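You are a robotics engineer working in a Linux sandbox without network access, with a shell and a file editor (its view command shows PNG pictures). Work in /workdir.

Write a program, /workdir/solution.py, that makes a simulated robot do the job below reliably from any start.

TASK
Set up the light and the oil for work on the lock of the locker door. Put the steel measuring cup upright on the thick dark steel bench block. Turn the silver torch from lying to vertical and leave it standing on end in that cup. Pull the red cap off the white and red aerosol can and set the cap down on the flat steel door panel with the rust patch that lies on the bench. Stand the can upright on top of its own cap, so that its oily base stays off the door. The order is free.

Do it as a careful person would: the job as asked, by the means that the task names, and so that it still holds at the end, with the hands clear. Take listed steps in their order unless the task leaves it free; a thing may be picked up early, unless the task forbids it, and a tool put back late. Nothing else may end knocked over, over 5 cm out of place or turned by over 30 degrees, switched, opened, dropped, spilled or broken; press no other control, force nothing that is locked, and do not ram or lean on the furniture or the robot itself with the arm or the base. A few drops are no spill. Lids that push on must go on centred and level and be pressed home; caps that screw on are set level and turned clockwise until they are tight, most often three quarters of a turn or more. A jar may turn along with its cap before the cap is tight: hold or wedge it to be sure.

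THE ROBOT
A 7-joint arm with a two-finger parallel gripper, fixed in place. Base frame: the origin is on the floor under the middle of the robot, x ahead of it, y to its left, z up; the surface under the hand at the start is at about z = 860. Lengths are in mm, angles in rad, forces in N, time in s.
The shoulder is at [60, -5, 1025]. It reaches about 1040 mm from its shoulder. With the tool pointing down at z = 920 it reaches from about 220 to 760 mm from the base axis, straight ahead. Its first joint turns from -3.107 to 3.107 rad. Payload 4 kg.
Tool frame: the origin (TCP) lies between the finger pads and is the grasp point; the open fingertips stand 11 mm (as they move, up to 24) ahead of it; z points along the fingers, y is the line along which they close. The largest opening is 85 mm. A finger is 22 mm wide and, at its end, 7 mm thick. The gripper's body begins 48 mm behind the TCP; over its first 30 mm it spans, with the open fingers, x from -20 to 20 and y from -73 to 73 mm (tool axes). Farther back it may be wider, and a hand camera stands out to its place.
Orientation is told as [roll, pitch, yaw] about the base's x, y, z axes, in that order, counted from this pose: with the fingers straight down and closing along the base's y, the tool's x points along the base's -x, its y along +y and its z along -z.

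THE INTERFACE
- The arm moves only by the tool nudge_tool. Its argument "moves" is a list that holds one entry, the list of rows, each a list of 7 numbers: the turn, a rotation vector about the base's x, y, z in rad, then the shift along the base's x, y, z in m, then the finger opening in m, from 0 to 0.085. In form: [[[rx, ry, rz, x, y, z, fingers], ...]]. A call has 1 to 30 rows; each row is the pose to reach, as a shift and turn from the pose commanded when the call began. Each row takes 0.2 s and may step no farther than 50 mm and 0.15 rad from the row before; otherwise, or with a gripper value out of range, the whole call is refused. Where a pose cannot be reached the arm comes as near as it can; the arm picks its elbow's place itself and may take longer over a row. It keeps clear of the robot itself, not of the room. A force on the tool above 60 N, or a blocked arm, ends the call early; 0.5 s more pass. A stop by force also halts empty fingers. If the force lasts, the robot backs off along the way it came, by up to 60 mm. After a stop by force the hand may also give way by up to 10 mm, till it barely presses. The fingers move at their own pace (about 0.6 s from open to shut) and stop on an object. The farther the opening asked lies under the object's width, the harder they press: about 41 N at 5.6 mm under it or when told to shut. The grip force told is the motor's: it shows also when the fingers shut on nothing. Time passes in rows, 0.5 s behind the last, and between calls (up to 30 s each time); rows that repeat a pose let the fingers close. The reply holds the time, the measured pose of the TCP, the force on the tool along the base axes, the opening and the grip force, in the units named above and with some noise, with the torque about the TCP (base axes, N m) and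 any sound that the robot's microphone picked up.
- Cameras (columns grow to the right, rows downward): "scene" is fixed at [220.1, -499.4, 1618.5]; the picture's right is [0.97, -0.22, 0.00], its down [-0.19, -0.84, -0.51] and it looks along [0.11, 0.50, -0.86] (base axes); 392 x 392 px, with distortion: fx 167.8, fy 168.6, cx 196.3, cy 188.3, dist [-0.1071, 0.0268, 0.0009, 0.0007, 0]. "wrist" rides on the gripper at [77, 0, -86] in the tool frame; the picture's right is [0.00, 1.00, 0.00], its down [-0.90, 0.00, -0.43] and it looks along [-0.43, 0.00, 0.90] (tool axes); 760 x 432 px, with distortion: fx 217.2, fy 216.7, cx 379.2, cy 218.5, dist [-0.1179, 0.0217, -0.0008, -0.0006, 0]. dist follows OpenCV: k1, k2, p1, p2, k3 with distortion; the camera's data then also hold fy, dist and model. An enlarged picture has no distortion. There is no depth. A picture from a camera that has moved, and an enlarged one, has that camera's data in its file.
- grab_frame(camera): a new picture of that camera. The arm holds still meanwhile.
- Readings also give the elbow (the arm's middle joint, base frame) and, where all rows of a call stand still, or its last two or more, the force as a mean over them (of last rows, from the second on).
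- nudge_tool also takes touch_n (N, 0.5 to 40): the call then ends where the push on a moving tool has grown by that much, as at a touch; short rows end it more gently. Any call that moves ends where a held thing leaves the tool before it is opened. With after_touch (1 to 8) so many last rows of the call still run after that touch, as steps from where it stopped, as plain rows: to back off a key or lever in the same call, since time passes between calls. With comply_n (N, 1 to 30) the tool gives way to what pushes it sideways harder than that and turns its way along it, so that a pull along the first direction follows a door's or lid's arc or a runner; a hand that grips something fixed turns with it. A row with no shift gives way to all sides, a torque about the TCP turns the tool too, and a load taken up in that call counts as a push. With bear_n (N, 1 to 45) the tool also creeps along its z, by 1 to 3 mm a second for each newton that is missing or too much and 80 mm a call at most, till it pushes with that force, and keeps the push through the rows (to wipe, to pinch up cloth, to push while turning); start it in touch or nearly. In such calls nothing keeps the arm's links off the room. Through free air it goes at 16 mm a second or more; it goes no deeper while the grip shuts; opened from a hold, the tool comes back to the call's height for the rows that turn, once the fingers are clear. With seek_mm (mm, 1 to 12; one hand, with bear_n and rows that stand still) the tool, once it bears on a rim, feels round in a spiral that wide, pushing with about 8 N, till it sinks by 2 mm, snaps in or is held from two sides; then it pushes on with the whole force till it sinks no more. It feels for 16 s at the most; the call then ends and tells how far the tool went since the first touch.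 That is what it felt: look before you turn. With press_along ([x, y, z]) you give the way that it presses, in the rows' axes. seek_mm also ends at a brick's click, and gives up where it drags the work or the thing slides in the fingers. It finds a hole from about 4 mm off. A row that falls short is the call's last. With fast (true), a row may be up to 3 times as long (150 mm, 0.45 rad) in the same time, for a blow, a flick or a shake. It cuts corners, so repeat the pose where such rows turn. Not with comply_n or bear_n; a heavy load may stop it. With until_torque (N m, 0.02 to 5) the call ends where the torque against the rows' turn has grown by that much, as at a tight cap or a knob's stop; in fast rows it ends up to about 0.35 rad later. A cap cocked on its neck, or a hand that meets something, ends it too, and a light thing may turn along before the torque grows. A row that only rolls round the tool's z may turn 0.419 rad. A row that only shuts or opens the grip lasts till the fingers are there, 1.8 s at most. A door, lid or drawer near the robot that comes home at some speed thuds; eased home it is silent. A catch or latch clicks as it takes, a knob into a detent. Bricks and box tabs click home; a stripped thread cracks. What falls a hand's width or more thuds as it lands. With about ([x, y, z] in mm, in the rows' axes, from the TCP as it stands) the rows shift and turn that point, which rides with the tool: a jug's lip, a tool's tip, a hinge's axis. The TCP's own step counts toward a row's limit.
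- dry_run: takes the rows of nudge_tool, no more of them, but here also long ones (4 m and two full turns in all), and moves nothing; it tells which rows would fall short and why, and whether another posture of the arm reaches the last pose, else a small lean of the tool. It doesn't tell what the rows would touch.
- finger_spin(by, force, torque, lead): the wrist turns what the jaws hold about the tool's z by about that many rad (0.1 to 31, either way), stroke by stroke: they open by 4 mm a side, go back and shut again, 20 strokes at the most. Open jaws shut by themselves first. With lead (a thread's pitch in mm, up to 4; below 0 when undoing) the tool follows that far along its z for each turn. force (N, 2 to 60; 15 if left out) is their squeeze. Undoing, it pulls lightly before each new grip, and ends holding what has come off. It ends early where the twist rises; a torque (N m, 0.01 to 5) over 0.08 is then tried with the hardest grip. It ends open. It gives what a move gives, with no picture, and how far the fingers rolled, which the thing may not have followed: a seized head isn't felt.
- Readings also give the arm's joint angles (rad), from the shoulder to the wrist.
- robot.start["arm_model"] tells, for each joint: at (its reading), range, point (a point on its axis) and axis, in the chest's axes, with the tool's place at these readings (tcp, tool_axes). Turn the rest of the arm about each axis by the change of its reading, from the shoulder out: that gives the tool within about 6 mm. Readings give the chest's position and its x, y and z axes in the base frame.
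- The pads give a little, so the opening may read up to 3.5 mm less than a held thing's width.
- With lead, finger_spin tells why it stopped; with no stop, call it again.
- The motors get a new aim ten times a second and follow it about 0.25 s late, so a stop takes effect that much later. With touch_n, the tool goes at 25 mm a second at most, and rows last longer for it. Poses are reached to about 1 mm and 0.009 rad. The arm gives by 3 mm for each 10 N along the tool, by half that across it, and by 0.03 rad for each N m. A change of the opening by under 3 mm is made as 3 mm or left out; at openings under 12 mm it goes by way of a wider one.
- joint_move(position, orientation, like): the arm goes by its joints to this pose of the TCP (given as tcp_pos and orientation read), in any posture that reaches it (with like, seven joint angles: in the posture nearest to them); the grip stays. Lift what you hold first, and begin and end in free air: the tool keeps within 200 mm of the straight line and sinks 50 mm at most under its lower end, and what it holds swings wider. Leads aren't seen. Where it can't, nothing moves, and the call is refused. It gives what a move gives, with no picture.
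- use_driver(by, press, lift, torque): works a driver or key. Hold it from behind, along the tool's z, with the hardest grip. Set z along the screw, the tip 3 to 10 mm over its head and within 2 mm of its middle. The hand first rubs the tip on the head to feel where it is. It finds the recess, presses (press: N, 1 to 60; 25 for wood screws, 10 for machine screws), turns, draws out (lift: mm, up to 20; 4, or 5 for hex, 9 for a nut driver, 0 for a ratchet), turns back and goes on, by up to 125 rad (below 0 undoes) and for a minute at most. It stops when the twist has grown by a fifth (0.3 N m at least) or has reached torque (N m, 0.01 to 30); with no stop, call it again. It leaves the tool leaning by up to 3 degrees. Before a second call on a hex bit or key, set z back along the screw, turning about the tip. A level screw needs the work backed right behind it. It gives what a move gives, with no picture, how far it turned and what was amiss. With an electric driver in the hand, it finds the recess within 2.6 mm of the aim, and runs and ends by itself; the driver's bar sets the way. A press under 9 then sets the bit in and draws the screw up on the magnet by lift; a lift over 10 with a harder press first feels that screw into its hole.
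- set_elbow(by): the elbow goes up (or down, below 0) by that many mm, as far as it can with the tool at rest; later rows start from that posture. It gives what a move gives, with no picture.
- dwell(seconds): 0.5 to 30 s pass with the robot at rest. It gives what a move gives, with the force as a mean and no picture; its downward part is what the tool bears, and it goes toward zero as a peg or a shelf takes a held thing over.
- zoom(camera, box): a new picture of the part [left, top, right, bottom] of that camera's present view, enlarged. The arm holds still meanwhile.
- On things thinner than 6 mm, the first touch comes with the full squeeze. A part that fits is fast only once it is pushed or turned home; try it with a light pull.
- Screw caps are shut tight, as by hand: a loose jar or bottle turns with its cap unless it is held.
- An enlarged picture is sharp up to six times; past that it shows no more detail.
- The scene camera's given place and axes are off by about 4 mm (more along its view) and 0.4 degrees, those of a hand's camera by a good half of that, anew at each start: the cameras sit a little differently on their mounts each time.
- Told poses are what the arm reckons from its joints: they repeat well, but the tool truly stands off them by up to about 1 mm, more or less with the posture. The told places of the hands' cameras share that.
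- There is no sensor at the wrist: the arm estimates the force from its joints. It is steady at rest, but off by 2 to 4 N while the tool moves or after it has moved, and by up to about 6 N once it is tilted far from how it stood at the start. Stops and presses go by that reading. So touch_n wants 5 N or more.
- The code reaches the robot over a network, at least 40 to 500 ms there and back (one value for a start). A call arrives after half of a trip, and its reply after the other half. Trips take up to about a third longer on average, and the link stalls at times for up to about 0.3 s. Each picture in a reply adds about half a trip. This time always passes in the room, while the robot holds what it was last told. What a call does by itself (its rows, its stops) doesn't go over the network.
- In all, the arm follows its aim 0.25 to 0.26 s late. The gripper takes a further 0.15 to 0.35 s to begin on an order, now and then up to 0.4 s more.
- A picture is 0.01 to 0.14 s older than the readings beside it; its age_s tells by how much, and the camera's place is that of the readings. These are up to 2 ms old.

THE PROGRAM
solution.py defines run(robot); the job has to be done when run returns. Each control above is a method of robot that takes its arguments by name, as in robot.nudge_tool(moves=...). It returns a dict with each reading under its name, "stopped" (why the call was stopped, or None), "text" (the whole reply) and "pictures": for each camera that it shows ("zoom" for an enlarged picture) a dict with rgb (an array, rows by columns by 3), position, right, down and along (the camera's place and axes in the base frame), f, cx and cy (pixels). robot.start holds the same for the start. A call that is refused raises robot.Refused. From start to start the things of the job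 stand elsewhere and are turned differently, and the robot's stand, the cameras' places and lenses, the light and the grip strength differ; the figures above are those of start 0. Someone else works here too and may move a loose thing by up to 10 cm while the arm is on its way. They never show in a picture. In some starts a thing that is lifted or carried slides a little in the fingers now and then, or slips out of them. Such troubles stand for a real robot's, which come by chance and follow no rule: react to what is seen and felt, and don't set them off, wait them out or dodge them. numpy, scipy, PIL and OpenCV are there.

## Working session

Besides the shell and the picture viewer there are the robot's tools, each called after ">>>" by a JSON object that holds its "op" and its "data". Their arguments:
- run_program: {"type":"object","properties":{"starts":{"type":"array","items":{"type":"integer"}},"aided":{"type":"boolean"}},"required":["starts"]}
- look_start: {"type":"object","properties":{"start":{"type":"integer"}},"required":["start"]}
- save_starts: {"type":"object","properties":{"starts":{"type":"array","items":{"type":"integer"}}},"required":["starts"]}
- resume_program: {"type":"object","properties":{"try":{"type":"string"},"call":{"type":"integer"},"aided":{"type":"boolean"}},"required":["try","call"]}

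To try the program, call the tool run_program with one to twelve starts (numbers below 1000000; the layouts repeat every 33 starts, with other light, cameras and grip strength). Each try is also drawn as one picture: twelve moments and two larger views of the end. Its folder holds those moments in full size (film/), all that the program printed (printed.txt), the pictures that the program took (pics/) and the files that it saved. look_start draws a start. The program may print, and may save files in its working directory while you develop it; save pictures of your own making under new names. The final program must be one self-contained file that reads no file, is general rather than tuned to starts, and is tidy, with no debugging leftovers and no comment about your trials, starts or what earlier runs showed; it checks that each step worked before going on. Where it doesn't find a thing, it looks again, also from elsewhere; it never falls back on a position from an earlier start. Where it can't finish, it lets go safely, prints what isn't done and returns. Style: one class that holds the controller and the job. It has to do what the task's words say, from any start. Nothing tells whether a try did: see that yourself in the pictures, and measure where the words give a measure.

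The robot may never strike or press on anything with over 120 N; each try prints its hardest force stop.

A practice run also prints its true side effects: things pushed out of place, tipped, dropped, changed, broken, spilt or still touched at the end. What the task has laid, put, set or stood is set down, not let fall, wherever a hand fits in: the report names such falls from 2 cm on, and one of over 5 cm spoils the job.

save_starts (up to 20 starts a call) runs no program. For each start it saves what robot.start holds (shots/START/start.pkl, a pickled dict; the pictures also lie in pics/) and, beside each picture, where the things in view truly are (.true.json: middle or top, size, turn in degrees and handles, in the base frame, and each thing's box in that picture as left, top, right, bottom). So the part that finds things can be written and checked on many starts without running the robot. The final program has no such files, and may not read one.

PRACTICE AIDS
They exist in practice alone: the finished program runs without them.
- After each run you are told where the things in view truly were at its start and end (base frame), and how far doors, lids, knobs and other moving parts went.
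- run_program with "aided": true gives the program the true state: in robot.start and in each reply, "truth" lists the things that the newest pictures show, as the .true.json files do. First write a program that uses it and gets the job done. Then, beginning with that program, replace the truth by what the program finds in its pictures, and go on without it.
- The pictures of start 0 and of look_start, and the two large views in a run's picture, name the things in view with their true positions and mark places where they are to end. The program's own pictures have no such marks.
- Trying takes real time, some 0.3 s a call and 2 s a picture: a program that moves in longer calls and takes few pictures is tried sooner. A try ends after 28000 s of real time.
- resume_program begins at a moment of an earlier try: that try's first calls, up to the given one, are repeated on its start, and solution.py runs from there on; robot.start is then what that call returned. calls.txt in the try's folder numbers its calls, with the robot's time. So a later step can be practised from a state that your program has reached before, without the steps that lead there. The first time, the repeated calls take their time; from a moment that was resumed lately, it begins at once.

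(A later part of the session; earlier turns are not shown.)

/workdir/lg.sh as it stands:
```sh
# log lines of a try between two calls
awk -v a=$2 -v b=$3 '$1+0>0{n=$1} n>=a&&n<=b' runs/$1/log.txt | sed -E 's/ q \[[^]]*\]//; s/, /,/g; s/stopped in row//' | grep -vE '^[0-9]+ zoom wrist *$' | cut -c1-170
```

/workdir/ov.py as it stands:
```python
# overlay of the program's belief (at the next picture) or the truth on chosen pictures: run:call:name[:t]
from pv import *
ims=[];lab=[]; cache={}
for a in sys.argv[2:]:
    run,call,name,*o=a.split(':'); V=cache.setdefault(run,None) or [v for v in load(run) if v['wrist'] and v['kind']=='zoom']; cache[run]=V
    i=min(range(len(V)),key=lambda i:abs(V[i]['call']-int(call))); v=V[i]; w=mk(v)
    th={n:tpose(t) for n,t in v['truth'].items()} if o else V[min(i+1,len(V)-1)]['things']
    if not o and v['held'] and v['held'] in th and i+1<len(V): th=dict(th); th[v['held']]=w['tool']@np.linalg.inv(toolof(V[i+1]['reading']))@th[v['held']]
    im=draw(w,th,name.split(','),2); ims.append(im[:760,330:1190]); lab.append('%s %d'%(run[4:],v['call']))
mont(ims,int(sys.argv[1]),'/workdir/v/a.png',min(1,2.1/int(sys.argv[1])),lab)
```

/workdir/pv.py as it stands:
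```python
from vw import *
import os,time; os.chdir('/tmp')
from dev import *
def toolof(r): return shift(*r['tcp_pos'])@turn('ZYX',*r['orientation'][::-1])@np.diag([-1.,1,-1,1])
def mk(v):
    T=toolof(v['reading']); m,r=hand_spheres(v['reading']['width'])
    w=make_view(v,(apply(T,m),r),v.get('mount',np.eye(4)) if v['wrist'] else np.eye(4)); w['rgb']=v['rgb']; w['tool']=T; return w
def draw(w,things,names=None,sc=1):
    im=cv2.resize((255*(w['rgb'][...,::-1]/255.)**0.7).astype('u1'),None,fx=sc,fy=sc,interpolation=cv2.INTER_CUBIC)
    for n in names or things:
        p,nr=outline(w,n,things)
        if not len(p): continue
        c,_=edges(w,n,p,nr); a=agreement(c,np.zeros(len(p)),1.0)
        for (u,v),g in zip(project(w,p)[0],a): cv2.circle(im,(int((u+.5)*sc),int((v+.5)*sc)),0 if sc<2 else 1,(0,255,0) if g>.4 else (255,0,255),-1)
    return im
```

>>> {"op": "run_program", "data": {"starts": [5,15,20,25,30,0,7,12], "aided": true}}

```text
start 5: the program ran to its end; ended at 285 s after 132 calls; force stops 0; side effects: none; picture: runs/022_start5/film.png
truly, at the start (base frame, mm): measuring cup middle [499.0, 105.0, 886.0], turned -102.0 degrees; steel bench block middle [172.0, 493.0, 885.0], turned -104.0 degrees; torch middle [784.0, -166.0, 882.0], turned -58.0 degrees; penetrating oil can middle [416.0, 216.0, 941.0], turned 3.0 degrees; locker box door panel middle [466.0, 503.0, 870.0], turned -47.0 degrees; lid middle [416.0, 216.0, 1013.0], turned 3.0 degrees
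truly, at the end (base frame, mm): measuring cup middle [193.0, 530.0, 936.0], turned 62.0 degrees; steel bench block middle [172.0, 493.0, 885.0], turned -104.0 degrees; torch middle [174.0, 486.0, 997.0], turned 66.0 degrees; penetrating oil can middle [467.0, 504.0, 1006.0], turned 58.0 degrees; locker box door panel middle [466.0, 503.0, 870.0], turned -47.0 degrees; lid middle [466.0, 504.0, 903.0], turned 15.0 degrees; locker box door stop middle [619.0, 559.0, 985.0], turned to 40.0 degrees (shut -45.0, open 60.0); left fixing tab middle [709.0, 596.0, 1125.0], turned to 50.0 degrees (shut 0.0, open 60.0); spare locker key middle [562.0, 301.0, 862.0], turned 25.0 degrees; locker box hinge middle [805.0, 374.0, 985.0], turned to 0.0 degrees (shut 0.0, open 95.0); screw tray middle [661.0, 237.0, 869.0], turned -45.0 degrees; right fixing tab middle [871.0, 433.0, 1125.0], turned to 50.0 degrees (shut 0.0, open 60.0); steel locker box middle [805.0, 525.0, 987.0], turned -45.0 degrees
truly, parts that move: locker box door stop turns from -45 (shut) to 60 (open) degrees: 40 at the start, 40 to 40 on the way, 40 at the end; middle bench drawer slides from 0 (shut) to 320 (open) mm: 0 at the start, 0 to 0 on the way, 0 at the end; locker box hinge turns from 0 (shut) to 95 (open) degrees: 0 at the start, 0 to 0 on the way, 0 at the end; left bench drawer slides from 0 (shut) to 320 (open) mm: 0 at the start, 0 to 0 on the way, 0 at the end; locker box door lock barrel turns from 0 (shut) to 360 (open) degrees: -0 at the start, -0 to -0 on the way, 0 at the end; left fixing tab turns from 0 (shut) to 60 (open) degrees: 50 at the start, 50 to 50 on the way, 50 at the end; right fixing tab turns from 0 (shut) to 60 (open) degrees: 50 at the start, 50 to 50 on the way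, 50 at the end; right bench drawer slides from 0 (shut) to 320 (open) mm: 0 at the start, 0 to 0 on the way, 0 at the end
While moving the torch: the torch has left the fingers

start 15: the program ran to its end; ended at 233 s after 128 calls; force stops 0; side effects: none; picture: runs/022_start15/film.png
truly, at the start (base frame, mm): measuring cup middle [366.0, 184.0, 886.0], turned 129.0 degrees; steel bench block middle [236.0, 352.0, 885.0], turned 145.0 degrees; torch middle [743.0, -20.0, 882.0], turned -139.0 degrees; penetrating oil can middle [448.0, 324.0, 941.0], turned 113.0 degrees; locker box door panel middle [430.0, 610.0, 870.0], turned -47.0 degrees; lid middle [448.0, 324.0, 1013.0], turned 113.0 degrees
truly, at the end (base frame, mm): measuring cup middle [251.0, 393.0, 936.0], turned 72.0 degrees; steel bench block middle [236.0, 352.0, 885.0], turned 145.0 degrees; torch middle [237.0, 353.0, 997.0], turned 143.0 degrees; penetrating oil can middle [409.0, 591.0, 1006.0], turned 170.0 degrees; locker box door panel middle [430.0, 610.0, 870.0], turned -47.0 degrees; lid middle [409.0, 591.0, 903.0], turned 126.0 degrees; locker box door stop middle [583.0, 665.0, 985.0], turned to 40.0 degrees (shut -45.0, open 60.0); spare locker key middle [527.0, 407.0, 862.0], turned 25.0 degrees; left fixing tab middle [673.0, 702.0, 1125.0], turned to 50.0 degrees (shut 0.0, open 60.0); locker box hinge middle [770.0, 480.0, 985.0], turned to 0.0 degrees (shut 0.0, open 95.0); screw tray middle [626.0, 343.0, 869.0], turned -45.0 degrees; right fixing tab middle [836.0, 539.0, 1125.0], turned to 50.0 degrees (shut 0.0, open 60.0); steel locker box middle [769.0, 631.0, 987.0], turned -45.0 degrees
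truly, parts that move: locker box hinge turns from 0 (shut) to 95 (open) degrees: 0 at the start, 0 to 0 on the way, 0 at the end; locker box door stop turns from -45 (shut) to 60 (open) degrees: 40 at the start, 40 to 40 on the way, 40 at the end; right fixing tab turns from 0 (shut) to 60 (open) degrees: 50 at the start, 50 to 50 on the way, 50 at the end; locker box door lock barrel turns from 0 (shut) to 360 (open) degrees: -0 at the start, -0 to -0 on the way, 0 at the end; left bench drawer slides from 0 (shut) to 320 (open) mm: 0 at the start, 0 to 0 on the way, 0 at the end; left fixing tab turns from 0 (shut) to 60 (open) degrees: 50 at the start, 50 to 50 on the way, 50 at the end; right bench drawer slides from 0 (shut) to 320 (open) mm: 0 at the start, 0 to 0 on the way, 0 at the end; middle bench drawer slides from 0 (shut) to 320 (open) mm: 0 at the start, 0 to 0 on the way, 0 at the end
While moving the torch: the torch has left the fingers

start 20: the program ran to its end; ended at 208 s after 125 calls; force stops 0; side effects: none; picture: runs/022_start20/film.png
truly, at the start (base frame, mm): measuring cup middle [403.0, 166.0, 886.0], turned 103.0 degrees; steel bench block middle [86.0, 532.0, 885.0], turned 35.0 degrees; torch middle [610.0, 67.0, 882.0], turned -28.0 degrees; penetrating oil can middle [298.0, 497.0, 941.0], turned -86.0 degrees; locker box door panel middle [431.0, 609.0, 870.0], turned -47.0 degrees; lid middle [298.0, 497.0, 1013.0], turned -86.0 degrees
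truly, at the end (base frame, mm): measuring cup middle [77.0, 574.0, 936.0], turned 102.0 degrees; steel bench block middle [86.0, 532.0, 885.0], turned 35.0 degrees; torch middle [85.0, 537.0, 997.0], turned -101.0 degrees; penetrating oil can middle [408.0, 592.0, 1006.0], turned -118.0 degrees; locker box door panel middle [431.0, 609.0, 870.0], turned -47.0 degrees; lid middle [409.0, 592.0, 903.0], turned -104.0 degrees; locker box door stop middle [584.0, 665.0, 985.0], turned to 40.0 degrees (shut -45.0, open 60.0); spare locker key middle [527.0, 407.0, 862.0], turned 25.0 degrees; left fixing tab middle [673.0, 702.0, 1125.0], turned to 50.0 degrees (shut 0.0, open 60.0); locker box hinge middle [770.0, 480.0, 985.0], turned to 0.0 degrees (shut 0.0, open 95.0); screw tray middle [626.0, 343.0, 869.0], turned -45.0 degrees; right fixing tab middle [836.0, 539.0, 1125.0], turned to 50.0 degrees (shut 0.0, open 60.0); steel locker box middle [769.0, 631.0, 987.0], turned -45.0 degrees
truly, parts that move: locker box door stop turns from -45 (shut) to 60 (open) degrees: 40 at the start, 40 to 40 on the way, 40 at the end; left bench drawer slides from 0 (shut) to 320 (open) mm: 0 at the start, 0 to 0 on the way, 0 at the end; left fixing tab turns from 0 (shut) to 60 (open) degrees: 50 at the start, 50 to 50 on the way, 50 at the end; locker box door lock barrel turns from 0 (shut) to 360 (open) degrees: -0 at the start, -0 to -0 on the way, -0 at the end; locker box hinge turns from 0 (shut) to 95 (open) degrees: 0 at the start, 0 to 0 on the way, 0 at the end; right fixing tab turns from 0 (shut) to 60 (open) degrees: 50 at the start, 50 to 50 on the way, 50 at the end; bent end of the strip turns from 0 (shut) to 60 (open) degrees: 35 at the start, 35 to 35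 on the way, 35 at the end; middle bench drawer slides from 0 (shut) to 320 (open) mm: 0 at the start, 0 to 0 on the way, 0 at the end

start 25: the program ran to its end; ended at 182 s after 113 calls; force stops 0; side effects: none; picture: runs/022_start25/film.png
truly, at the start (base frame, mm): measuring cup middle [477.0, 186.0, 886.0], turned 42.0 degrees; steel bench block middle [153.0, 548.0, 885.0], turned -123.0 degrees; torch middle [798.0, -99.0, 882.0], turned -175.0 degrees; penetrating oil can middle [476.0, 381.0, 941.0], turned -154.0 degrees; locker box door panel middle [501.0, 610.0, 870.0], turned -47.0 degrees; lid middle [476.0, 381.0, 1013.0], turned -154.0 degrees
truly, at the end (base frame, mm): measuring cup middle [150.0, 590.0, 936.0], turned 94.0 degrees; steel bench block middle [153.0, 548.0, 885.0], turned -123.0 degrees; torch middle [157.0, 545.0, 997.0], turned 145.0 degrees; penetrating oil can middle [495.0, 555.0, 1006.0], turned -111.0 degrees; locker box door panel middle [501.0, 610.0, 870.0], turned -47.0 degrees; lid middle [494.0, 555.0, 903.0], turned -138.0 degrees; spare locker key middle [597.0, 407.0, 862.0], turned 25.0 degrees; locker box door stop middle [654.0, 665.0, 985.0], turned to 40.0 degrees (shut -45.0, open 60.0); left fixing tab middle [744.0, 702.0, 1125.0], turned to 50.0 degrees (shut 0.0, open 60.0); screw tray middle [696.0, 343.0, 869.0], turned -45.0 degrees; locker box hinge middle [840.0, 480.0, 985.0], turned to 0.0 degrees (shut 0.0, open 95.0); right fixing tab middle [907.0, 540.0, 1125.0], turned to 50.0 degrees (shut 0.0, open 60.0); steel locker box middle [840.0, 631.0, 987.0], turned -45.0 degrees; screwdriver middle [822.0, 249.0, 872.0], turned 35.0 degrees
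truly, parts that move: locker box door stop turns from -45 (shut) to 60 (open) degrees: 40 at the start, 40 to 40 on the way, 40 at the end; locker box hinge turns from 0 (shut) to 95 (open) degrees: 0 at the start, 0 to 0 on the way, 0 at the end; left fixing tab turns from 0 (shut) to 60 (open) degrees: 50 at the start, 50 to 50 on the way, 50 at the end; left bench drawer slides from 0 (shut) to 320 (open) mm: 0 at the start, 0 to 0 on the way, 0 at the end; middle bench drawer slides from 0 (shut) to 320 (open) mm: 0 at the start, 0 to 0 on the way, 0 at the end; locker box door lock barrel turns from 0 (shut) to 360 (open) degrees: -0 at the start, -0 to -0 on the way, 0 at the end; vice jaw slides from 0 (shut) to 80 (open) mm: 0 at the start, 0 to 0 on the way, 0 at the end; bent end of the strip turns from 0 (shut) to 60 (open) degrees: 35 at the start, 35 to 35 on the way, 35 at the end

start 30: the program ran to its end; ended at 355 s after 189 calls; force stops 0; side effects: none; picture: runs/022_start30/film.png
truly, at the start (base frame, mm): measuring cup middle [519.0, 135.0, 886.0], turned 134.0 degrees; steel bench block middle [391.0, 371.0, 885.0], turned 96.0 degrees; torch middle [721.0, 59.0, 882.0], turned -134.0 degrees; penetrating oil can middle [590.0, 255.0, 941.0], turned -106.0 degrees; locker box door panel middle [537.0, 574.0, 870.0], turned -47.0 degrees; lid middle [590.0, 255.0, 1013.0], turned -106.0 degrees
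truly, at the end (base frame, mm): measuring cup middle [412.0, 406.0, 936.0], turned 62.0 degrees; steel bench block middle [391.0, 371.0, 885.0], turned 95.0 degrees; torch middle [391.0, 369.0, 997.0], turned 115.0 degrees; penetrating oil can middle [528.0, 519.0, 1006.0], turned -56.0 degrees; locker box door panel middle [537.0, 574.0, 870.0], turned -47.0 degrees; lid middle [527.0, 519.0, 903.0], turned -85.0 degrees; spare locker key middle [633.0, 371.0, 862.0], turned 25.0 degrees; locker box door stop middle [690.0, 630.0, 985.0], turned to 40.0 degrees (shut -45.0, open 60.0); hinge screw middle [689.0, 320.0, 865.0], turned -25.0 degrees; hinge screw middle [722.0, 348.0, 865.0], turned -105.0 degrees; screw tray middle [732.0, 308.0, 869.0], turned -45.0 degrees; hinge screw middle [740.0, 322.0, 865.0], turned 55.0 degrees; left fixing tab middle [780.0, 666.0, 1125.0], turned to 50.0 degrees (shut 0.0, open 60.0); locker box hinge middle [876.0, 444.0, 985.0], turned to 0.0 degrees (shut 0.0, open 95.0); right fixing tab middle [942.0, 504.0, 1125.0], turned to 50.0 degrees (shut 0.0, open 60.0); steel locker box middle [875.0, 595.0, 987.0], turned -45.0 degrees
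truly, parts that move: locker box hinge turns from 0 (shut) to 95 (open) degrees: 0 at the start, 0 to 0 on the way, 0 at the end; middle bench drawer slides from 0 (shut) to 320 (open) mm: 0 at the start, 0 to 0 on the way, 0 at the end; locker box door stop turns from -45 (shut) to 60 (open) degrees: 40 at the start, 40 to 40 on the way, 40 at the end; left bench drawer slides from 0 (shut) to 320 (open) mm: 0 at the start, 0 to 0 on the way, 0 at the end; left fixing tab turns from 0 (shut) to 60 (open) degrees: 50 at the start, 50 to 50 on the way, 50 at the end; locker box door lock barrel turns from 0 (shut) to 360 (open) degrees: -0 at the start, -0 to -0 on the way, 0 at the end; right bench drawer slides from 0 (shut) to 320 (open) mm: 0 at the start, 0 to 0 on the way, 0 at the end; right fixing tab turns from 0 (shut) to 60 (open) degrees: 50 at the start, 50 to 50 on the way, 50 at the end
While moving the cap: the cap does not come off
While moving the cap: the door has moved
While moving the cap: the door has moved

start 0: the program ran to its end; ended at 344 s after 188 calls; force stops 0; side effects: none; picture: runs/022_start0/film.png
truly, at the start (base frame, mm): measuring cup middle [434.0, -324.0, 886.0], turned 158.0 degrees; steel bench block middle [408.0, 73.0, 885.0], turned 57.0 degrees; torch middle [359.0, -523.0, 882.0], turned 73.0 degrees; penetrating oil can middle [418.0, -86.0, 941.0], turned -134.0 degrees; locker box door panel middle [685.0, 76.0, 870.0], turned -92.0 degrees; lid middle [418.0, -86.0, 1013.0], turned -134.0 degrees
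truly, at the end (base frame, mm): measuring cup middle [449.0, 68.0, 936.0], turned -5.0 degrees; steel bench block middle [408.0, 73.0, 885.0], turned 57.0 degrees; torch middle [409.0, 82.0, 997.0], turned -102.0 degrees; penetrating oil can middle [684.0, 78.0, 1006.0], turned -160.0 degrees; locker box door panel middle [685.0, 76.0, 870.0], turned -92.0 degrees; lid middle [685.0, 76.0, 903.0], turned -126.0 degrees; locker box door stop middle [833.0, 8.0, 985.0], turned to 40.0 degrees (shut -45.0, open 60.0); left fixing tab middle [922.0, -30.0, 1125.0], turned to 50.0 degrees (shut 0.0, open 60.0); spare locker key middle [610.0, -135.0, 862.0], turned -20.0 degrees; locker box hinge middle [834.0, -255.0, 985.0], turned to 0.0 degrees (shut 0.0, open 95.0); screw tray middle [635.0, -250.0, 869.0], turned -90.0 degrees; right fixing tab middle [922.0, -260.0, 1125.0], turned to 50.0 degrees (shut 0.0, open 60.0); steel locker box middle [940.0, -148.0, 987.0], turned -90.0 degrees
truly, parts that move: locker box door stop turns from -45 (shut) to 60 (open) degrees: 40 at the start, 40 to 40 on the way, 40 at the end; middle bench drawer slides from 0 (shut) to 320 (open) mm: 0 at the start, 0 to 0 on the way, 0 at the end; left bench drawer slides from 0 (shut) to 320 (open) mm: 0 at the start, 0 to 0 on the way, 0 at the end; locker box hinge turns from 0 (shut) to 95 (open) degrees: 0 at the start, 0 to 0 on the way, 0 at the end; left fixing tab turns from 0 (shut) to 60 (open) degrees: 50 at the start, 50 to 50 on the way, 50 at the end; locker box door lock barrel turns from 0 (shut) to 360 (open) degrees: -0 at the start, -0 to -0 on the way, 0 at the end; right fixing tab turns from 0 (shut) to 60 (open) degrees: 50 at the start, 50 to 50 on the way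, 50 at the end; right bench drawer slides from 0 (shut) to 320 (open) mm: 0 at the start, 0 to 0 on the way, 0 at the end
While moving the torch: the torch has left the fingers
While moving the torch: the torch has left the fingers
While moving the torch: the torch has left the fingers

start 7: the program ran to its end; ended at 457 s after 264 calls; force stops 0; side effects: none; picture: runs/022_start7/film.png
truly, at the start (base frame, mm): measuring cup middle [548.0, 183.0, 886.0], turned -130.0 degrees; steel bench block middle [267.0, 403.0, 885.0], turned 29.0 degrees; torch middle [759.0, -97.0, 882.0], turned 125.0 degrees; penetrating oil can middle [429.0, 277.0, 941.0], turned 23.0 degrees; locker box door panel middle [501.0, 610.0, 870.0], turned -47.0 degrees; lid middle [429.0, 277.0, 1013.0], turned 23.0 degrees
truly, at the end (base frame, mm): measuring cup middle [298.0, 433.0, 936.0], turned 46.0 degrees; steel bench block middle [267.0, 403.0, 885.0], turned 29.0 degrees; torch middle [746.0, -72.0, 882.0], turned 125.0 degrees; penetrating oil can middle [494.0, 556.0, 1006.0], turned 25.0 degrees; locker box door panel middle [501.0, 610.0, 870.0], turned -47.0 degrees; lid middle [494.0, 556.0, 903.0], turned 41.0 degrees; locker box door stop middle [654.0, 665.0, 985.0], turned to 40.0 degrees (shut -45.0, open 60.0); spare locker key middle [597.0, 407.0, 862.0], turned 25.0 degrees; sanding block middle [297.0, 792.0, 875.0], turned 40.0 degrees; left fixing tab middle [744.0, 702.0, 1125.0], turned to 50.0 degrees (shut 0.0, open 60.0); left bench drawer middle [325.0, 516.0, 728.0], slid to 0.0 (shut 0.0, open 320.0)
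truly, parts that move: middle bench drawer slides from 0 (shut) to 320 (open) mm: 0 at the start, 0 to 0 on the way, 0 at the end; left bench drawer slides from 0 (shut) to 320 (open) mm: 0 at the start, 0 to 0 on the way, 0 at the end; left fixing tab turns from 0 (shut) to 60 (open) degrees: 50 at the start, 50 to 50 on the way, 50 at the end; locker box hinge turns from 0 (shut) to 95 (open) degrees: 0 at the start, 0 to 0 on the way, 0 at the end; locker box door lock barrel turns from 0 (shut) to 360 (open) degrees: -0 at the start, -0 to -0 on the way, 0 at the end; locker box door stop turns from -45 (shut) to 60 (open) degrees: 40 at the start, 40 to 40 on the way, 40 at the end; right bench drawer slides from 0 (shut) to 320 (open) mm: 0 at the start, 0 to 0 on the way, 0 at the end
While moving the torch: the torch does not come to stand on the cup
While moving the torch: the torch does not come to stand on the cup
While moving the torch: the torch does not come to stand on the cup
While moving the torch: the torch does not come to stand on the cup
While moving the torch: the torch does not come to stand on the cup
Not done: the torch does not stand on the cup.

start 12: the program ran to its end; ended at 232 s after 154 calls; force stops 0; side effects: none; picture: runs/022_start12/film.png
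truly, at the start (base frame, mm): measuring cup middle [530.0, 160.0, 886.0], turned -169.0 degrees; steel bench block middle [216.0, 506.0, 885.0], turned -36.0 degrees; torch middle [764.0, -111.0, 882.0], turned -177.0 degrees; penetrating oil can middle [366.0, 315.0, 941.0], turned 41.0 degrees; locker box door panel middle [466.0, 574.0, 870.0], turned -47.0 degrees; lid middle [366.0, 315.0, 1013.0], turned 41.0 degrees
truly, at the end (base frame, mm): measuring cup middle [217.0, 550.0, 936.0], turned 87.0 degrees; steel bench block middle [216.0, 506.0, 885.0], turned -37.0 degrees; torch middle [212.0, 508.0, 997.0], turned 138.0 degrees; penetrating oil can middle [489.0, 550.0, 1006.0], turned -5.0 degrees; locker box door panel middle [466.0, 574.0, 870.0], turned -47.0 degrees; lid middle [489.0, 550.0, 903.0], turned 49.0 degrees; locker box door stop middle [619.0, 630.0, 985.0], turned to 40.0 degrees (shut -45.0, open 60.0); left fixing tab middle [709.0, 666.0, 1125.0], turned to 50.0 degrees (shut 0.0, open 60.0); spare locker key middle [562.0, 371.0, 862.0], turned 25.0 degrees; locker box hinge middle [805.0, 444.0, 985.0], turned to 0.0 degrees (shut 0.0, open 95.0); screw tray middle [661.0, 308.0, 869.0], turned -45.0 degrees; right fixing tab middle [871.0, 504.0, 1125.0], turned to 50.0 degrees (shut 0.0, open 60.0); steel locker box middle [805.0, 595.0, 987.0], turned -45.0 degrees; screwdriver middle [787.0, 213.0, 872.0], turned 35.0 degrees
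truly, parts that move: left bench drawer slides from 0 (shut) to 320 (open) mm: 0 at the start, 0 to 0 on the way, 0 at the end; locker box door stop turns from -45 (shut) to 60 (open) degrees: 40 at the start, 40 to 40 on the way, 40 at the end; locker box door lock barrel turns from 0 (shut) to 360 (open) degrees: -0 at the start, -0 to -0 on the way, 0 at the end; middle bench drawer slides from 0 (shut) to 320 (open) mm: 0 at the start, 0 to 0 on the way, 0 at the end; locker box hinge turns from 0 (shut) to 95 (open) degrees: 0 at the start, 0 to 0 on the way, 0 at the end; right fixing tab turns from 0 (shut) to 60 (open) degrees: 50 at the start, 50 to 50 on the way, 50 at the end; left fixing tab turns from 0 (shut) to 60 (open) degrees: 50 at the start, 50 to 50 on the way, 50 at the end; right bench drawer slides from 0 (shut) to 320 (open) mm: 0 at the start, 0 to 0 on the way, 0 at the end
While moving the can: the can has left the fingers
While moving the cup: the cup has left the fingers
```

```bash
cd /workdir; python sm.py 022 14
```

```text
022_start0 cap0.50chec door0.70surv block0.68surv cup0.45chec torch0.36chec can0.66chec 
   27 t51 ull_cap pull_cap fingers MOVED can [0,-6,1] dy-1 t2 MOVED cap [0,-4,1] dy-1 t2 
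   30 t56 ull_cap pull_cap fingers MOVED can [0,-4,0] dy0 t0 MOVED cap [0,-4,0] dy-1 t0 
   34 t61 ll_cap pull_cap straight MOVED can [-1,0,16] dy0 t1 
   36 t64 ll_cap pull_cap straight MOVED can [1,0,-16] dy0 t1 
   37 t66 ull_cap pull_cap fingers MOVED cap [0,-3,0] dy0 t0 pop7@1006.9 PULL [0.026 0.154] 
   PRINT While moving the torch: the torch has left the fingers slid tor 
   PRINT While moving the torch: the torch has left the fingers 
   HAND take torch 0.57 err [-1.3,-2.4,1.4] 174 WRONG slid tor 
   PRINT While moving the torch: the torch has left the fingers 
   HAND take torch 0.53 err [-0.0,-1.9,1.1] 174 WRONG
022_start5 cap0.39chec door0.75put block0.78chec cup0.38chec torch0.32chec can0.46chec pop1@1007.1 PULL [0.024 0.173] 
   95 t201 t carry go_to_see travel [759,-97,1031.1] w 0.0 24  10: the held  | torch in hand [ -7.   7. 154.] y-36 t72 SLID [ -4.   8. 149.] heard: thud 
   PRINT While moving the torch: the torch has left the fingers 
   HAND take torch 0.48 err [-5.3,0.8,1.8] 70 WRONG 
   129 t279 put release straight MOVED torch [3,-3,0] dy-31 t87
022_start7 cap0.41chec door0.78put block0.78surv cup0.56chec torch0.54sear can0.50chec pop2@1006.4 PULL [0.02  0.179] 
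   87 t149 take approach travel MOVED torch [-30,50,0] dy-1 t0 
   HAND put.carry.go_to_see torch 0.43 err [2.8,-2.3,-16.1] 2 WRONG 
   HAND put torch 0.34 err [1.6,-2.5,-9.5] 1 WRONG 
   HAND put torch 0.38 err [3.0,-1.5,-9.1] 0 WRONG 
   HAND put torch 0.24 err [2.2,-2.2,-8.7] 1 WRONG 
   HAND put torch 0.37 err [2.5,-2.4,-9.1] 0 WRONG 
   HAND put torch 0.27 err [2.6,-1.5,-9.4] 0 WRONG 
   HAND put torch 0.36 err [2.9,-1.8,-8.2] 0 WRONG 
   HAND put torch 0.27 err [2.5,-1.7,-9.1] 1 WRONG 
   HAND put torch 0.36 err [3.0,-1.9,-9.1] 0 WRONG 
   HAND put torch 0.24 err [2.4,-2.2,-8.9] 1 WRONG 
   PRINT While moving the torch: the torch does not come to stand on the cup
022_start12 cap0.57carr door0.76put block0.84carr cup0.34put torch0.38chec can0.53chec pop2@1006.5 PULL [0.022 0.186] 
   PRINT While moving the can: the can has left the fingers 
   52 t72 go recover fingers MOVED can [2,3,0] dy0 t0 slid cup 
   PRINT While moving the cup: the cup has left the fingers
022_start15 cap0.54put door0.70surv block0.69surv cup0.41chec torch0.34chec can0.57appr pop1@1006.6 PULL [0.034 0.148] slid can 
   PRINT While moving the torch: the torch has left the fingers
022_start20 cap0.62chec door0.63surv block0.68surv cup0.37chec torch0.43chec can0.70chec 
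   SEE survey door 0.63 m0.47 err [0.8,6.3,0.0] -1 WRONG 
   SEE survey block 0.68 m0.39 err [-6.2,1.5,0.0] 1 WRONG pop3@1006.7 PULL [0.025 0.134] 
   90 t141 go take approach travel MOVED torch [54,68,-4] dy17 t108 
   HAND take torch 0.31 err [-2.4,2.1,1.3] 108 WRONG
022_start25 cap0.50chec door0.69surv block0.79surv cup0.33chec torch0.39chec can0.46chec pop2@1007.3 PULL [0.026 0.178]
022_start30 cap0.49chec door0.62put block0.84chec cup0.40chec torch0.29chec can0.55appr 
   21 t45 ull_cap pull_cap fingers MOVED can [-3,5,1] dy0 t2 MOVED cap [-2,3,1] dy0 t2 
   24 t50 ull_cap pull_cap fingers MOVED can [-1,3,-1] dy0 t0 MOVED cap [-2,4,-1] dy0 t0 
   34 t68 ll_cap pull_cap straight MOVED can [0,-1,15] dy0 t1 
   36 t71 ll_cap pull_cap straight MOVED can [0,1,-15] dy0 t1 
   46 t89 ull_cap pull_cap fingers MOVED can [-3,5,0] dy0 t1 MOVED cap [-2,4,1] dy0 t1 
   53 t101 ll_cap pull_cap straight MOVED can [0,-1,16] dy0 t0 
   55 t104 ll_cap pull_cap straight MOVED can [0,1,-16] dy0 t0 
   66 t124 ll_cap pull_cap straight MOVED can [0,0,16] dy0 t0 
   68 t128 ll_cap pull_cap straight MOVED can [1,0,-16] dy0 t0 PULL [0.126 0.023] 
   PRINT While moving the cap: the cap does not come off pop14@1007.3 PULL [0.015 0.15 ] 
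   SEE put door 0.70 m0.03 err [2.1,75.0,0.0] 90 WRONG
```

```bash
cd /workdir && for r in 0 5 12 15; do echo "== $r"; grep -B4 "^PRINT" runs/022_start$r/log.txt | grep -vE "zoom|^--|PRINT|SEE" | sed -E 's/ q \[[^]]*\]//; s/, /,/g; s/stopped in row//; s/\. +/ /g' | cut -c1-150; done; echo; sh lg.sh 022_start7 96 108 | grep -v zoom
```

```text
== 0
111 t190 take approach straight [361,-517,883.9] F [-2,0,0] w 58.0 0  
112 t192 take grip fingers [361,-517,886.0] F [-2,0,2] w 29.7 41  
113 t194 go take straight [361,-517,945.0] F [-1,-1,0] w 12.4 2  6: the held t | torch in hand [-12 -3 63.] y74 t0
131 t230 go take straight [363,-522,946.4] F [-2,-1,-4] w 29.7 41  | torch in hand [4 1 6.] y74 t0
  HAND take torch 0.52 err [0.0,0.6,1.7] 1
133 t234 t carry go_to_see travel [406,-354,1006.6] F [-1,-2,2] w 0.0 30  13: the held  | torch in hand [ 71 -72 121.] y72 t173 SLID [ 67 -73 115.]
151 t271 go take straight [460,-422,946.8] F [-2,-1,-1] w 29.7 40  | torch in hand [ 1 -1 12.] y73 t174
  HAND take torch 0.57 err [-1.3,-2.4,1.4] 174 WRONG
153 t276 t carry go_to_see travel [427,-100,1024.2] F [-1,-3,0] w 20.0 0  18: the held  | torch in hand [102 -17 107.] y92 t174 SLID [101 -16 95.]
== 5
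93 t197 go take straight [785,-167,945.6] F [-2,-2,-3] w 29.5 33  | torch in hand [-3 -1 4.] y-57 t1
  HAND take torch 0.33 err [-0.2,0.2,1.1] 2
95 t201 t carry go_to_see travel [759,-97,1031.1] F [-3,-2,0] w 0.0 24  10: the held  | torch in hand [ -7 7 154.] y-36 t72 SLID [ -4 8 149.] heard: t
== 12
49 t67 take approach straight [368,314,964.9] F [1,1,1] w 85.3 0  
50 t69 take grip fingers [367,314,965.0] F [1,0,1] w 65.6 23  
51 t71 go take straight [367,314,1027.3] F [1,0,-1] w 55.1 0  7: the held t | can in hand [66 5 56.] y38 t0
92 t136 go take straight [605,174,960.6] F [0,-1,-1] w 5.4 22  | cup in hand [  1 -77 22.] y-170 t4
  HAND take cup 0.55 err [-1.6,0.8,5.1] 1
94 t139 t carry go_to_see travel [524,279,977.8] F [0,1,-1] w 0.0 18  7: the held t | cup in hand [-54 -5 91.] y178 t0 SLID [-55 72 69.]
== 15
92 t162 take approach straight [738,-24,884.7] F [0,0,0] w 58.0 0  
93 t163 take grip fingers [738,-24,886.2] F [1,0,2] w 29.6 23  
94 t166 go take straight [738,-24,946.4] F [0,0,-1] w 0.0 18  7: the held t | torch in hand [-11 1 65.] y-138 t0

  SEE take.approach torch 0.75 m0.48 err [0.6,1.2,-0.0] 1 
97 t172 take approach straight [715,-25,936.0] F [0,-1,1] w 58.1 0  
  SEE take.approach torch 0.76 m0.48 err [-0.1,1.6,-0.0] 1 
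99 t174 take approach straight [716,-28,926.6] F [1,0,2] w 58.1 0  
100 t176 take approach straight [726,-40,883.9] F [-1,-1,0] w 58.1 0  
  SEE take.approach torch 0.63 m0.36 err [-0.2,1.1,-0.0] 1 
102 t178 take approach straight [726,-40,885.5] F [-1,0,1] w 58.1 0  
103 t180 take grip fingers [726,-40,885.6] F [-1,0,1] w 29.6 44  
104 t182 go take straight [726,-40,947.7] F [0,0,-1] w 29.6 44  | torch in hand [6. 1. 6.] y125 t0
  HAND take torch 0.53 err [-1.2,2.0,0.2] 0
106 t189 t carry go_to_see travel [327,372,1094.7] F [4,-2,-2] w 29.6 44  | torch in hand [6. 0. 6.] y141 t87
107 t190 t carry go_to_see travel [327,372,1094.6] F [4,-3,-2] w 29.6 43  | torch in hand [6. 0. 6.] y141 t87
  HAND put.carry.go_to_see torch 0.43 err [2.8,-2.3,-16.1] 2 WRONG
  SEE put.carry cup 0.60 m0.19 err [0.6,-0.8,0.0] 0 
```

```bash
cd /workdir && for d in runs/0*; do n=$(cat $d/log.txt $d/printed.txt 2>/dev/null | grep -cE "the held t"); c=$(cat $d/log.txt $d/printed.txt 2>/dev/null| grep -cE "release"); [ $c -gt 3 ] && echo -n "$(basename $d | sed 's/_start/:/')=$n "; done; echo; grep -h "the held t" runs/01[0-7]*/log.txt runs/00*/printed.txt runs/010*/printed.txt 2>/dev/null | cut -c1-200 | head; ls runs/022_start0; sed -n 113,114p runs/022_start0/calls.txt | cut -c1-300
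```

```text
019:3=1 019:5=3 020:10=0 020:2=0 020:3=0 020:5=2 021:10=1 021:2=0 021:3=0 021:5=1 022:0=1 022:12=2 022:15=1 022:20=0 022:25=0 022:30=0 022:5=0 022:7=0 
calls.txt
film
film.png
log.txt
pics
printed.txt
solution.py
views.pkl
113 194.4 s nudge_tool
114 196.2 s nudge_tool
```

```bash
cd /workdir && for d in runs/00[4-9]* runs/01[0-8]*; do n=$(cat $d/log.txt $d/printed.txt 2>/dev/null | grep -ciE "held t|left the|slip|lost|drop"); echo -n "$(basename $d | sed 's/_start/:/')=$n($(wc -l < $d/calls.txt)) "; done; echo; grep -E "grip|lift|take" runs/017_start5/log.txt | sed -E 's/ q \[[^]]*\]//; s/, /,/g' | cut -c1-130 | tail -12; python ov.py 3 022_start0:110:torch 022_start0:114:torch 022_start0:132:torch 022_start7:105:torch 022_start7:108:torch 022_start7:111:torch
```

```text
004:0=0(20) 004:2=0(20) 004:3=0(20) 004:4=0(20) 005:0=0(27) 006:0=0(27) 006:2=0(27) 006:3=0(14) 006:4=0(27) 006:5=0(19) 006:6=0(14) 007:0=0(26) 007:2=1(18) 007:3=0(12) 007:4=0(14) 007:5=2(18) 007:7=0(18) 007:8=0(12) 007:9=0(16) 008:0=0(9) 009:0=0(27) 009:2=0(27) 009:5=0(27) 009:7=0(27) 010:1=0(30) 010:10=0(12) 010:11=0(18) 010:12=0(18) 010:13=0(15) 010:14=0(12) 010:3=0(18) 010:5=0(18) 010:6=0(21) 010:8=0(21) 011:1=0(11) 012:10=0(25) 013:4=0(14) 014:0=0(2) 014:2=0(2) 015:0=0(8) 015:2=0(8) 016:0=0(97) 016:2=0(113) 017:1=0(117) 017:10=0(108) 017:2=0(110) 017:3=0(29) 017:5=0(110) 017:6=0(109) 017:8=0(115) 017:9=0(113) 018:1=0(66) 018:5=3(95) 
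47 t88 go take fingers [414,218,967.4] F [-2,-2,-1] w 65.5 32  
63 t115 go take travel [506,183,1002.0] F [-4,-2,1] w 34.0 0  
66 t118 go take straight [507,183,961.6] F [-3,-2,0] w 34.0 0  
67 t121 go take straight [507,182,902.6] F [-2,0,2] w 34.0 0  
70 t124 go take straight [505,182,901.9] F [-2,0,1] w 34.0 0  
71 t126 go take fingers [506,182,905.0] F [-1,-1,6] w 4.8 30   MOVED cup [0,0,0] dy1 t3
88 t160 go take travel [771,-62,996.2] F [-2,-2,0] w 58.0 0  
89 t162 go take travel [770,-169,984.2] F [-2,-2,-1] w 58.0 0  
92 t166 go take straight [775,-168,944.6] F [-2,-5,2] w 58.0 0  
93 t169 go take straight [785,-170,885.7] F [-3,-2,0] w 58.0 0  
96 t172 go take straight [785,-169,884.4] F [-2,-2,0] w 58.0 0  
97 t174 go take fingers [785,-169,887.0] F [-3,-2,4] w 29.5 32  
```

View /workdir/v/a.png

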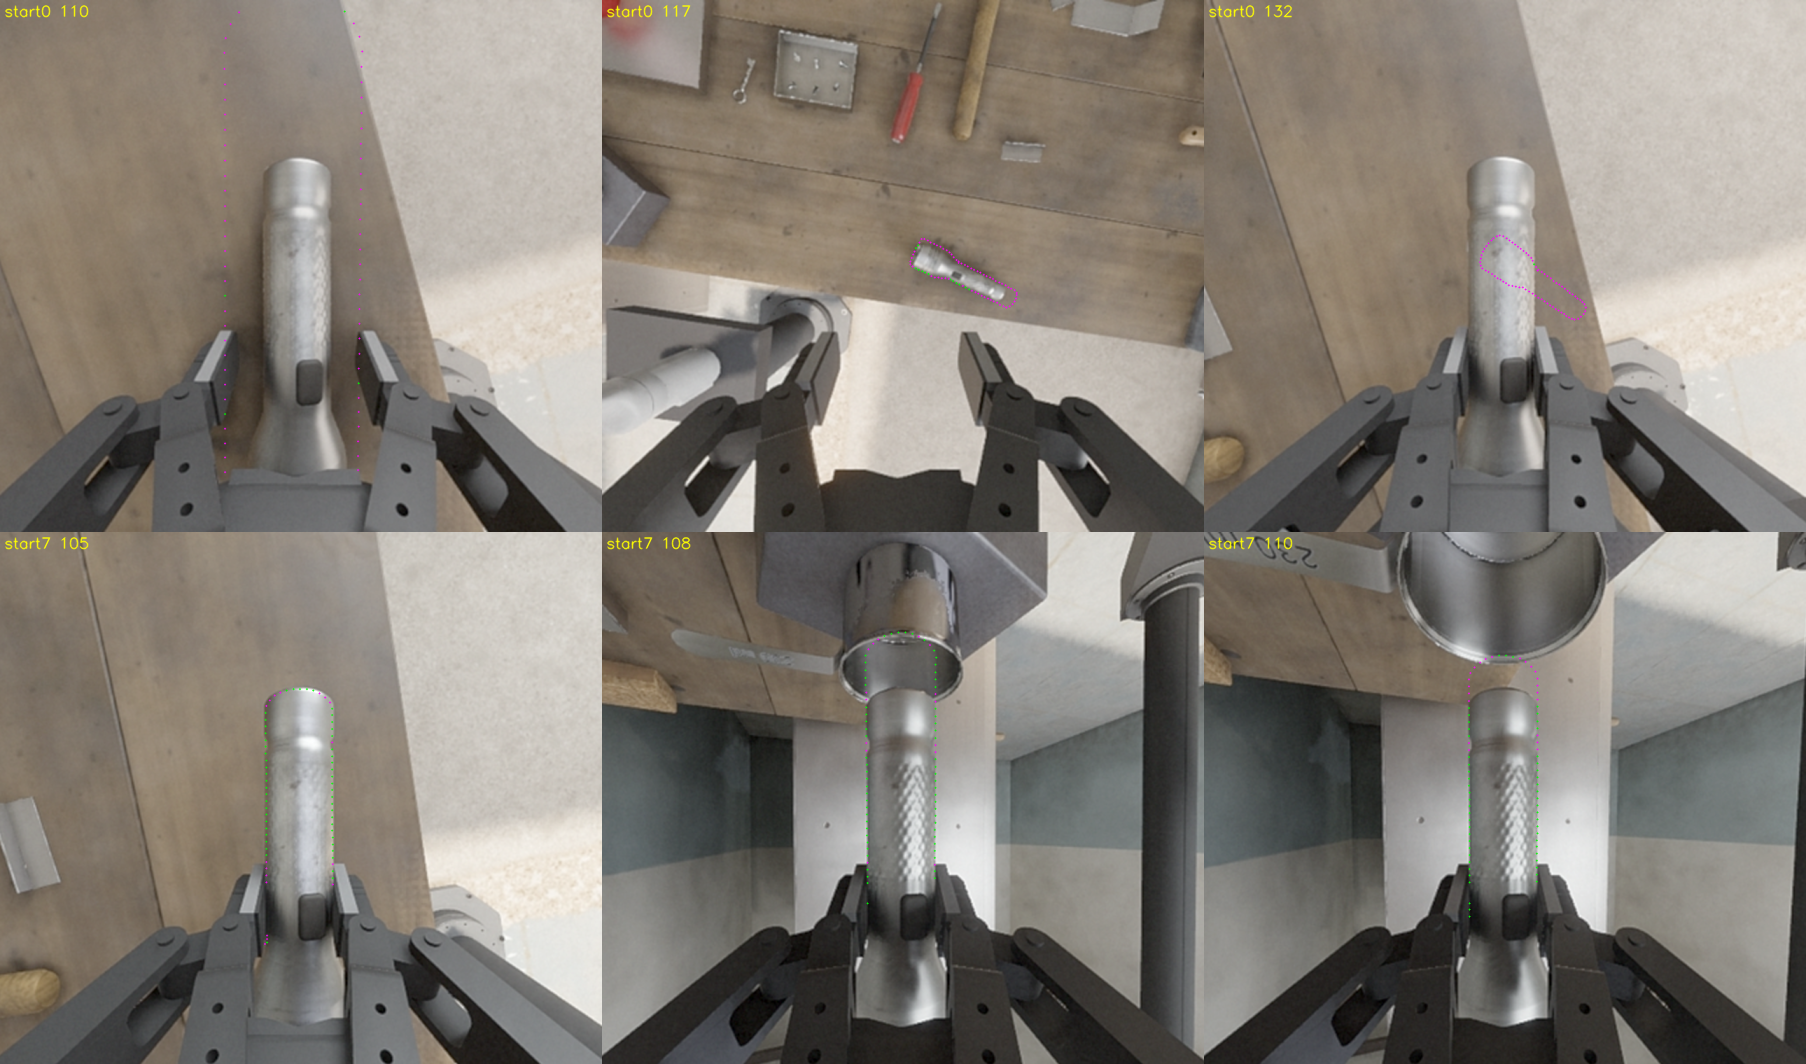

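```bash
cd /workdir && sh lg.sh 022_start30 11 84 | grep -E "SEE|grip fingers|MOVED" | sed -E 's/[a-z_]* ?pull_cap//; s/take.approach//' | cut -c1-120; echo; sh lg.sh 022_start0 11 50 | grep -E "SEE|grip fingers|MOVED" | sed -E 's/[a-z_]* ?pull_cap//; s/take.approach//'| cut -c1-120
```

```text
  SEE  cap 0.92 m1.12 err [0.5,-1.7,0.0] 0 
  SEE  cap 0.91 m1.13 err [0.3,-1.5,0.0] 0 
  SEE  cap 0.77 m0.92 err [0.8,-1.2,0.0] 0 
20 t43  grip fingers [590,253,1006.3] F [-2,-1,3] w 65.9 22  
21 t45  fingers [590,253,1005.7] F [-2,-1,0] w 74.5 0   MOVED can [-3,5,1] dy0 t2 MOVED cap [-2,3,1] dy0 t2
23 t49  grip fingers [591,253,1006.5] F [-2,0,4] w 66.2 21   MOVED can [2,-4,0] dy0 t2 MOVED cap [2,-4,0] dy0 t2
24 t50  fingers [590,253,1005.7] F [-1,-1,0] w 74.9 0   MOVED can [-1,3,-1] dy0 t0 MOVED cap [-2,4,-1] dy0 t0
26 t54  grip fingers [591,253,1006.2] F [-2,0,3] w 65.9 22   MOVED can [2,-5,0] dy0 t1 MOVED cap [2,-4,0] dy0 t1
29 t59  grip fingers [590,254,1004.6] F [-1,0,0] w 65.5 22  
32 t65  grip fingers [590,253,1010.9] F [0,0,2] w 65.9 22  
34 t68  straight [591,252,1026.3] F [-2,-1,-4] w 65.9 22  | cap in hand [-1. -0. -2.] y-105 t1 MOVED can [0,-1,15] dy0 t
36 t71  straight [591,253,1011.1] F [-1,0,0] w 65.9 21  | cap in hand [-1. -1. -2.] y-105 t1 MOVED can [0,1,-15] dy0 t1
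39 t76  grip fingers [590,253,1007.4] F [-2,0,4] w 65.9 22  
42 t82  grip fingers [590,253,1005.8] F [-4,0,1] w 65.9 22  
45 t87  grip fingers [591,253,1004.8] F [-3,0,1] w 65.5 22  
46 t89  fingers [590,253,1005.1] F [0,0,0] w 74.5 0   MOVED can [-3,5,0] dy0 t1 MOVED cap [-2,4,1] dy0 t1
48 t92  grip fingers [591,253,1004.5] F [-2,-1,0] w 65.9 22   MOVED can [2,-4,0] dy0 t0 MOVED cap [1,-3,-1] dy0 t0
51 t98  grip fingers [590,253,1010.4] F [-1,2,0] w 65.5 22  
53 t101  straight [590,252,1026.5] F [1,-2,-3] w 65.5 22  | cap in hand [-1. -0. -1.] y-105 t0 MOVED can [0,-1,16] dy0 t
55 t104  straight [590,253,1010.4] F [-1,-1,2] w 65.5 22  | cap in hand [-1. -0. -2.] y-105 t0 MOVED can [0,1,-16] dy0 t
58 t110  grip fingers [590,253,1002.5] F [-2,-2,0] w 65.9 22  
61 t116  grip fingers [591,252,1004.0] F [-3,2,1] w 65.9 22  
64 t121  grip fingers [591,253,1010.4] F [-2,-1,-1] w 65.5 22  
66 t124  straight [590,253,1027.3] F [-1,0,-3] w 65.5 22  | cap in hand [-1. -1. -2.] y-105 t0 MOVED can [0,0,16] dy0 t0
68 t128  straight [591,253,1010.7] F [0,0,0] w 65.5 21  9: the force  | cap in hand [-1. -0. -1.] y-105 t0 MOVED can [1,
  SEE recover.search cap 0.99 m1.18 err [1.2,-0.6,1.0] 0 
  SEE  cap 0.93 m1.13 err [1.3,-0.9,1.0] 0 
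  SEE  cap 0.93 m1.15 err [1.0,-1.0,1.0] 0 
  SEE  cap 0.83 m0.98 err [1.1,-0.6,1.0] 0 

  SEE  cap 0.89 m1.10 err [-0.1,-0.2,0.0] 0 
  SEE  cap 0.93 m1.14 err [0.2,-0.6,0.0] 0 
  SEE  cap 0.85 m1.00 err [0.2,-0.4,0.0] 0 
20 t40  grip fingers [418,-87,1005.9] F [-3,-1,0] w 66.0 40  
23 t45  grip fingers [419,-87,1006.3] F [-3,0,1] w 66.0 40  
26 t49  grip fingers [418,-88,1004.5] F [-3,0,1] w 65.5 40  
27 t51  fingers [418,-88,1004.4] F [-2,-1,0] w 74.1 0   MOVED can [0,-6,1] dy-1 t2 MOVED cap [0,-4,1] dy-1 t2
29 t54  grip fingers [419,-87,1005.7] F [-2,-2,3] w 66.0 41   MOVED can [0,5,-1] dy0 t1 MOVED cap [0,3,-1] dy1 t1
30 t56  fingers [419,-87,1005.1] F [-2,-1,1] w 74.1 1   MOVED can [0,-4,0] dy0 t0 MOVED cap [0,-4,0] dy-1 t0
32 t59  grip fingers [419,-88,1011.3] F [-3,-3,3] w 66.5 41   MOVED can [0,3,0] dy0 t1 MOVED cap [0,4,1] dy0 t1
34 t61  straight [418,-87,1026.8] F [-2,-2,-3] w 66.0 40  | cap in hand [-1. -0. -2.] y-134 t1 MOVED can [-1,0,16] dy0 t
36 t64  straight [419,-88,1011.1] F [-3,-1,1] w 66.0 40  | cap in hand [-1. -1. -2.] y-134 t1 MOVED can [1,0,-16] dy0 t1
37 t66  fingers [419,-87,1010.2] F [-3,-1,1] w 74.8 0   MOVED cap [0,-3,0] dy0 t0
39 t69  grip fingers [419,-88,1006.8] F [-3,0,0] w 66.0 41  
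42 t74  grip fingers [418,-88,1006.9] F [-3,-2,4] w 66.0 41   heard: pop
  SEE put.carry door 0.84 m0.35 err [0.5,0.3,0.0] 0 
```

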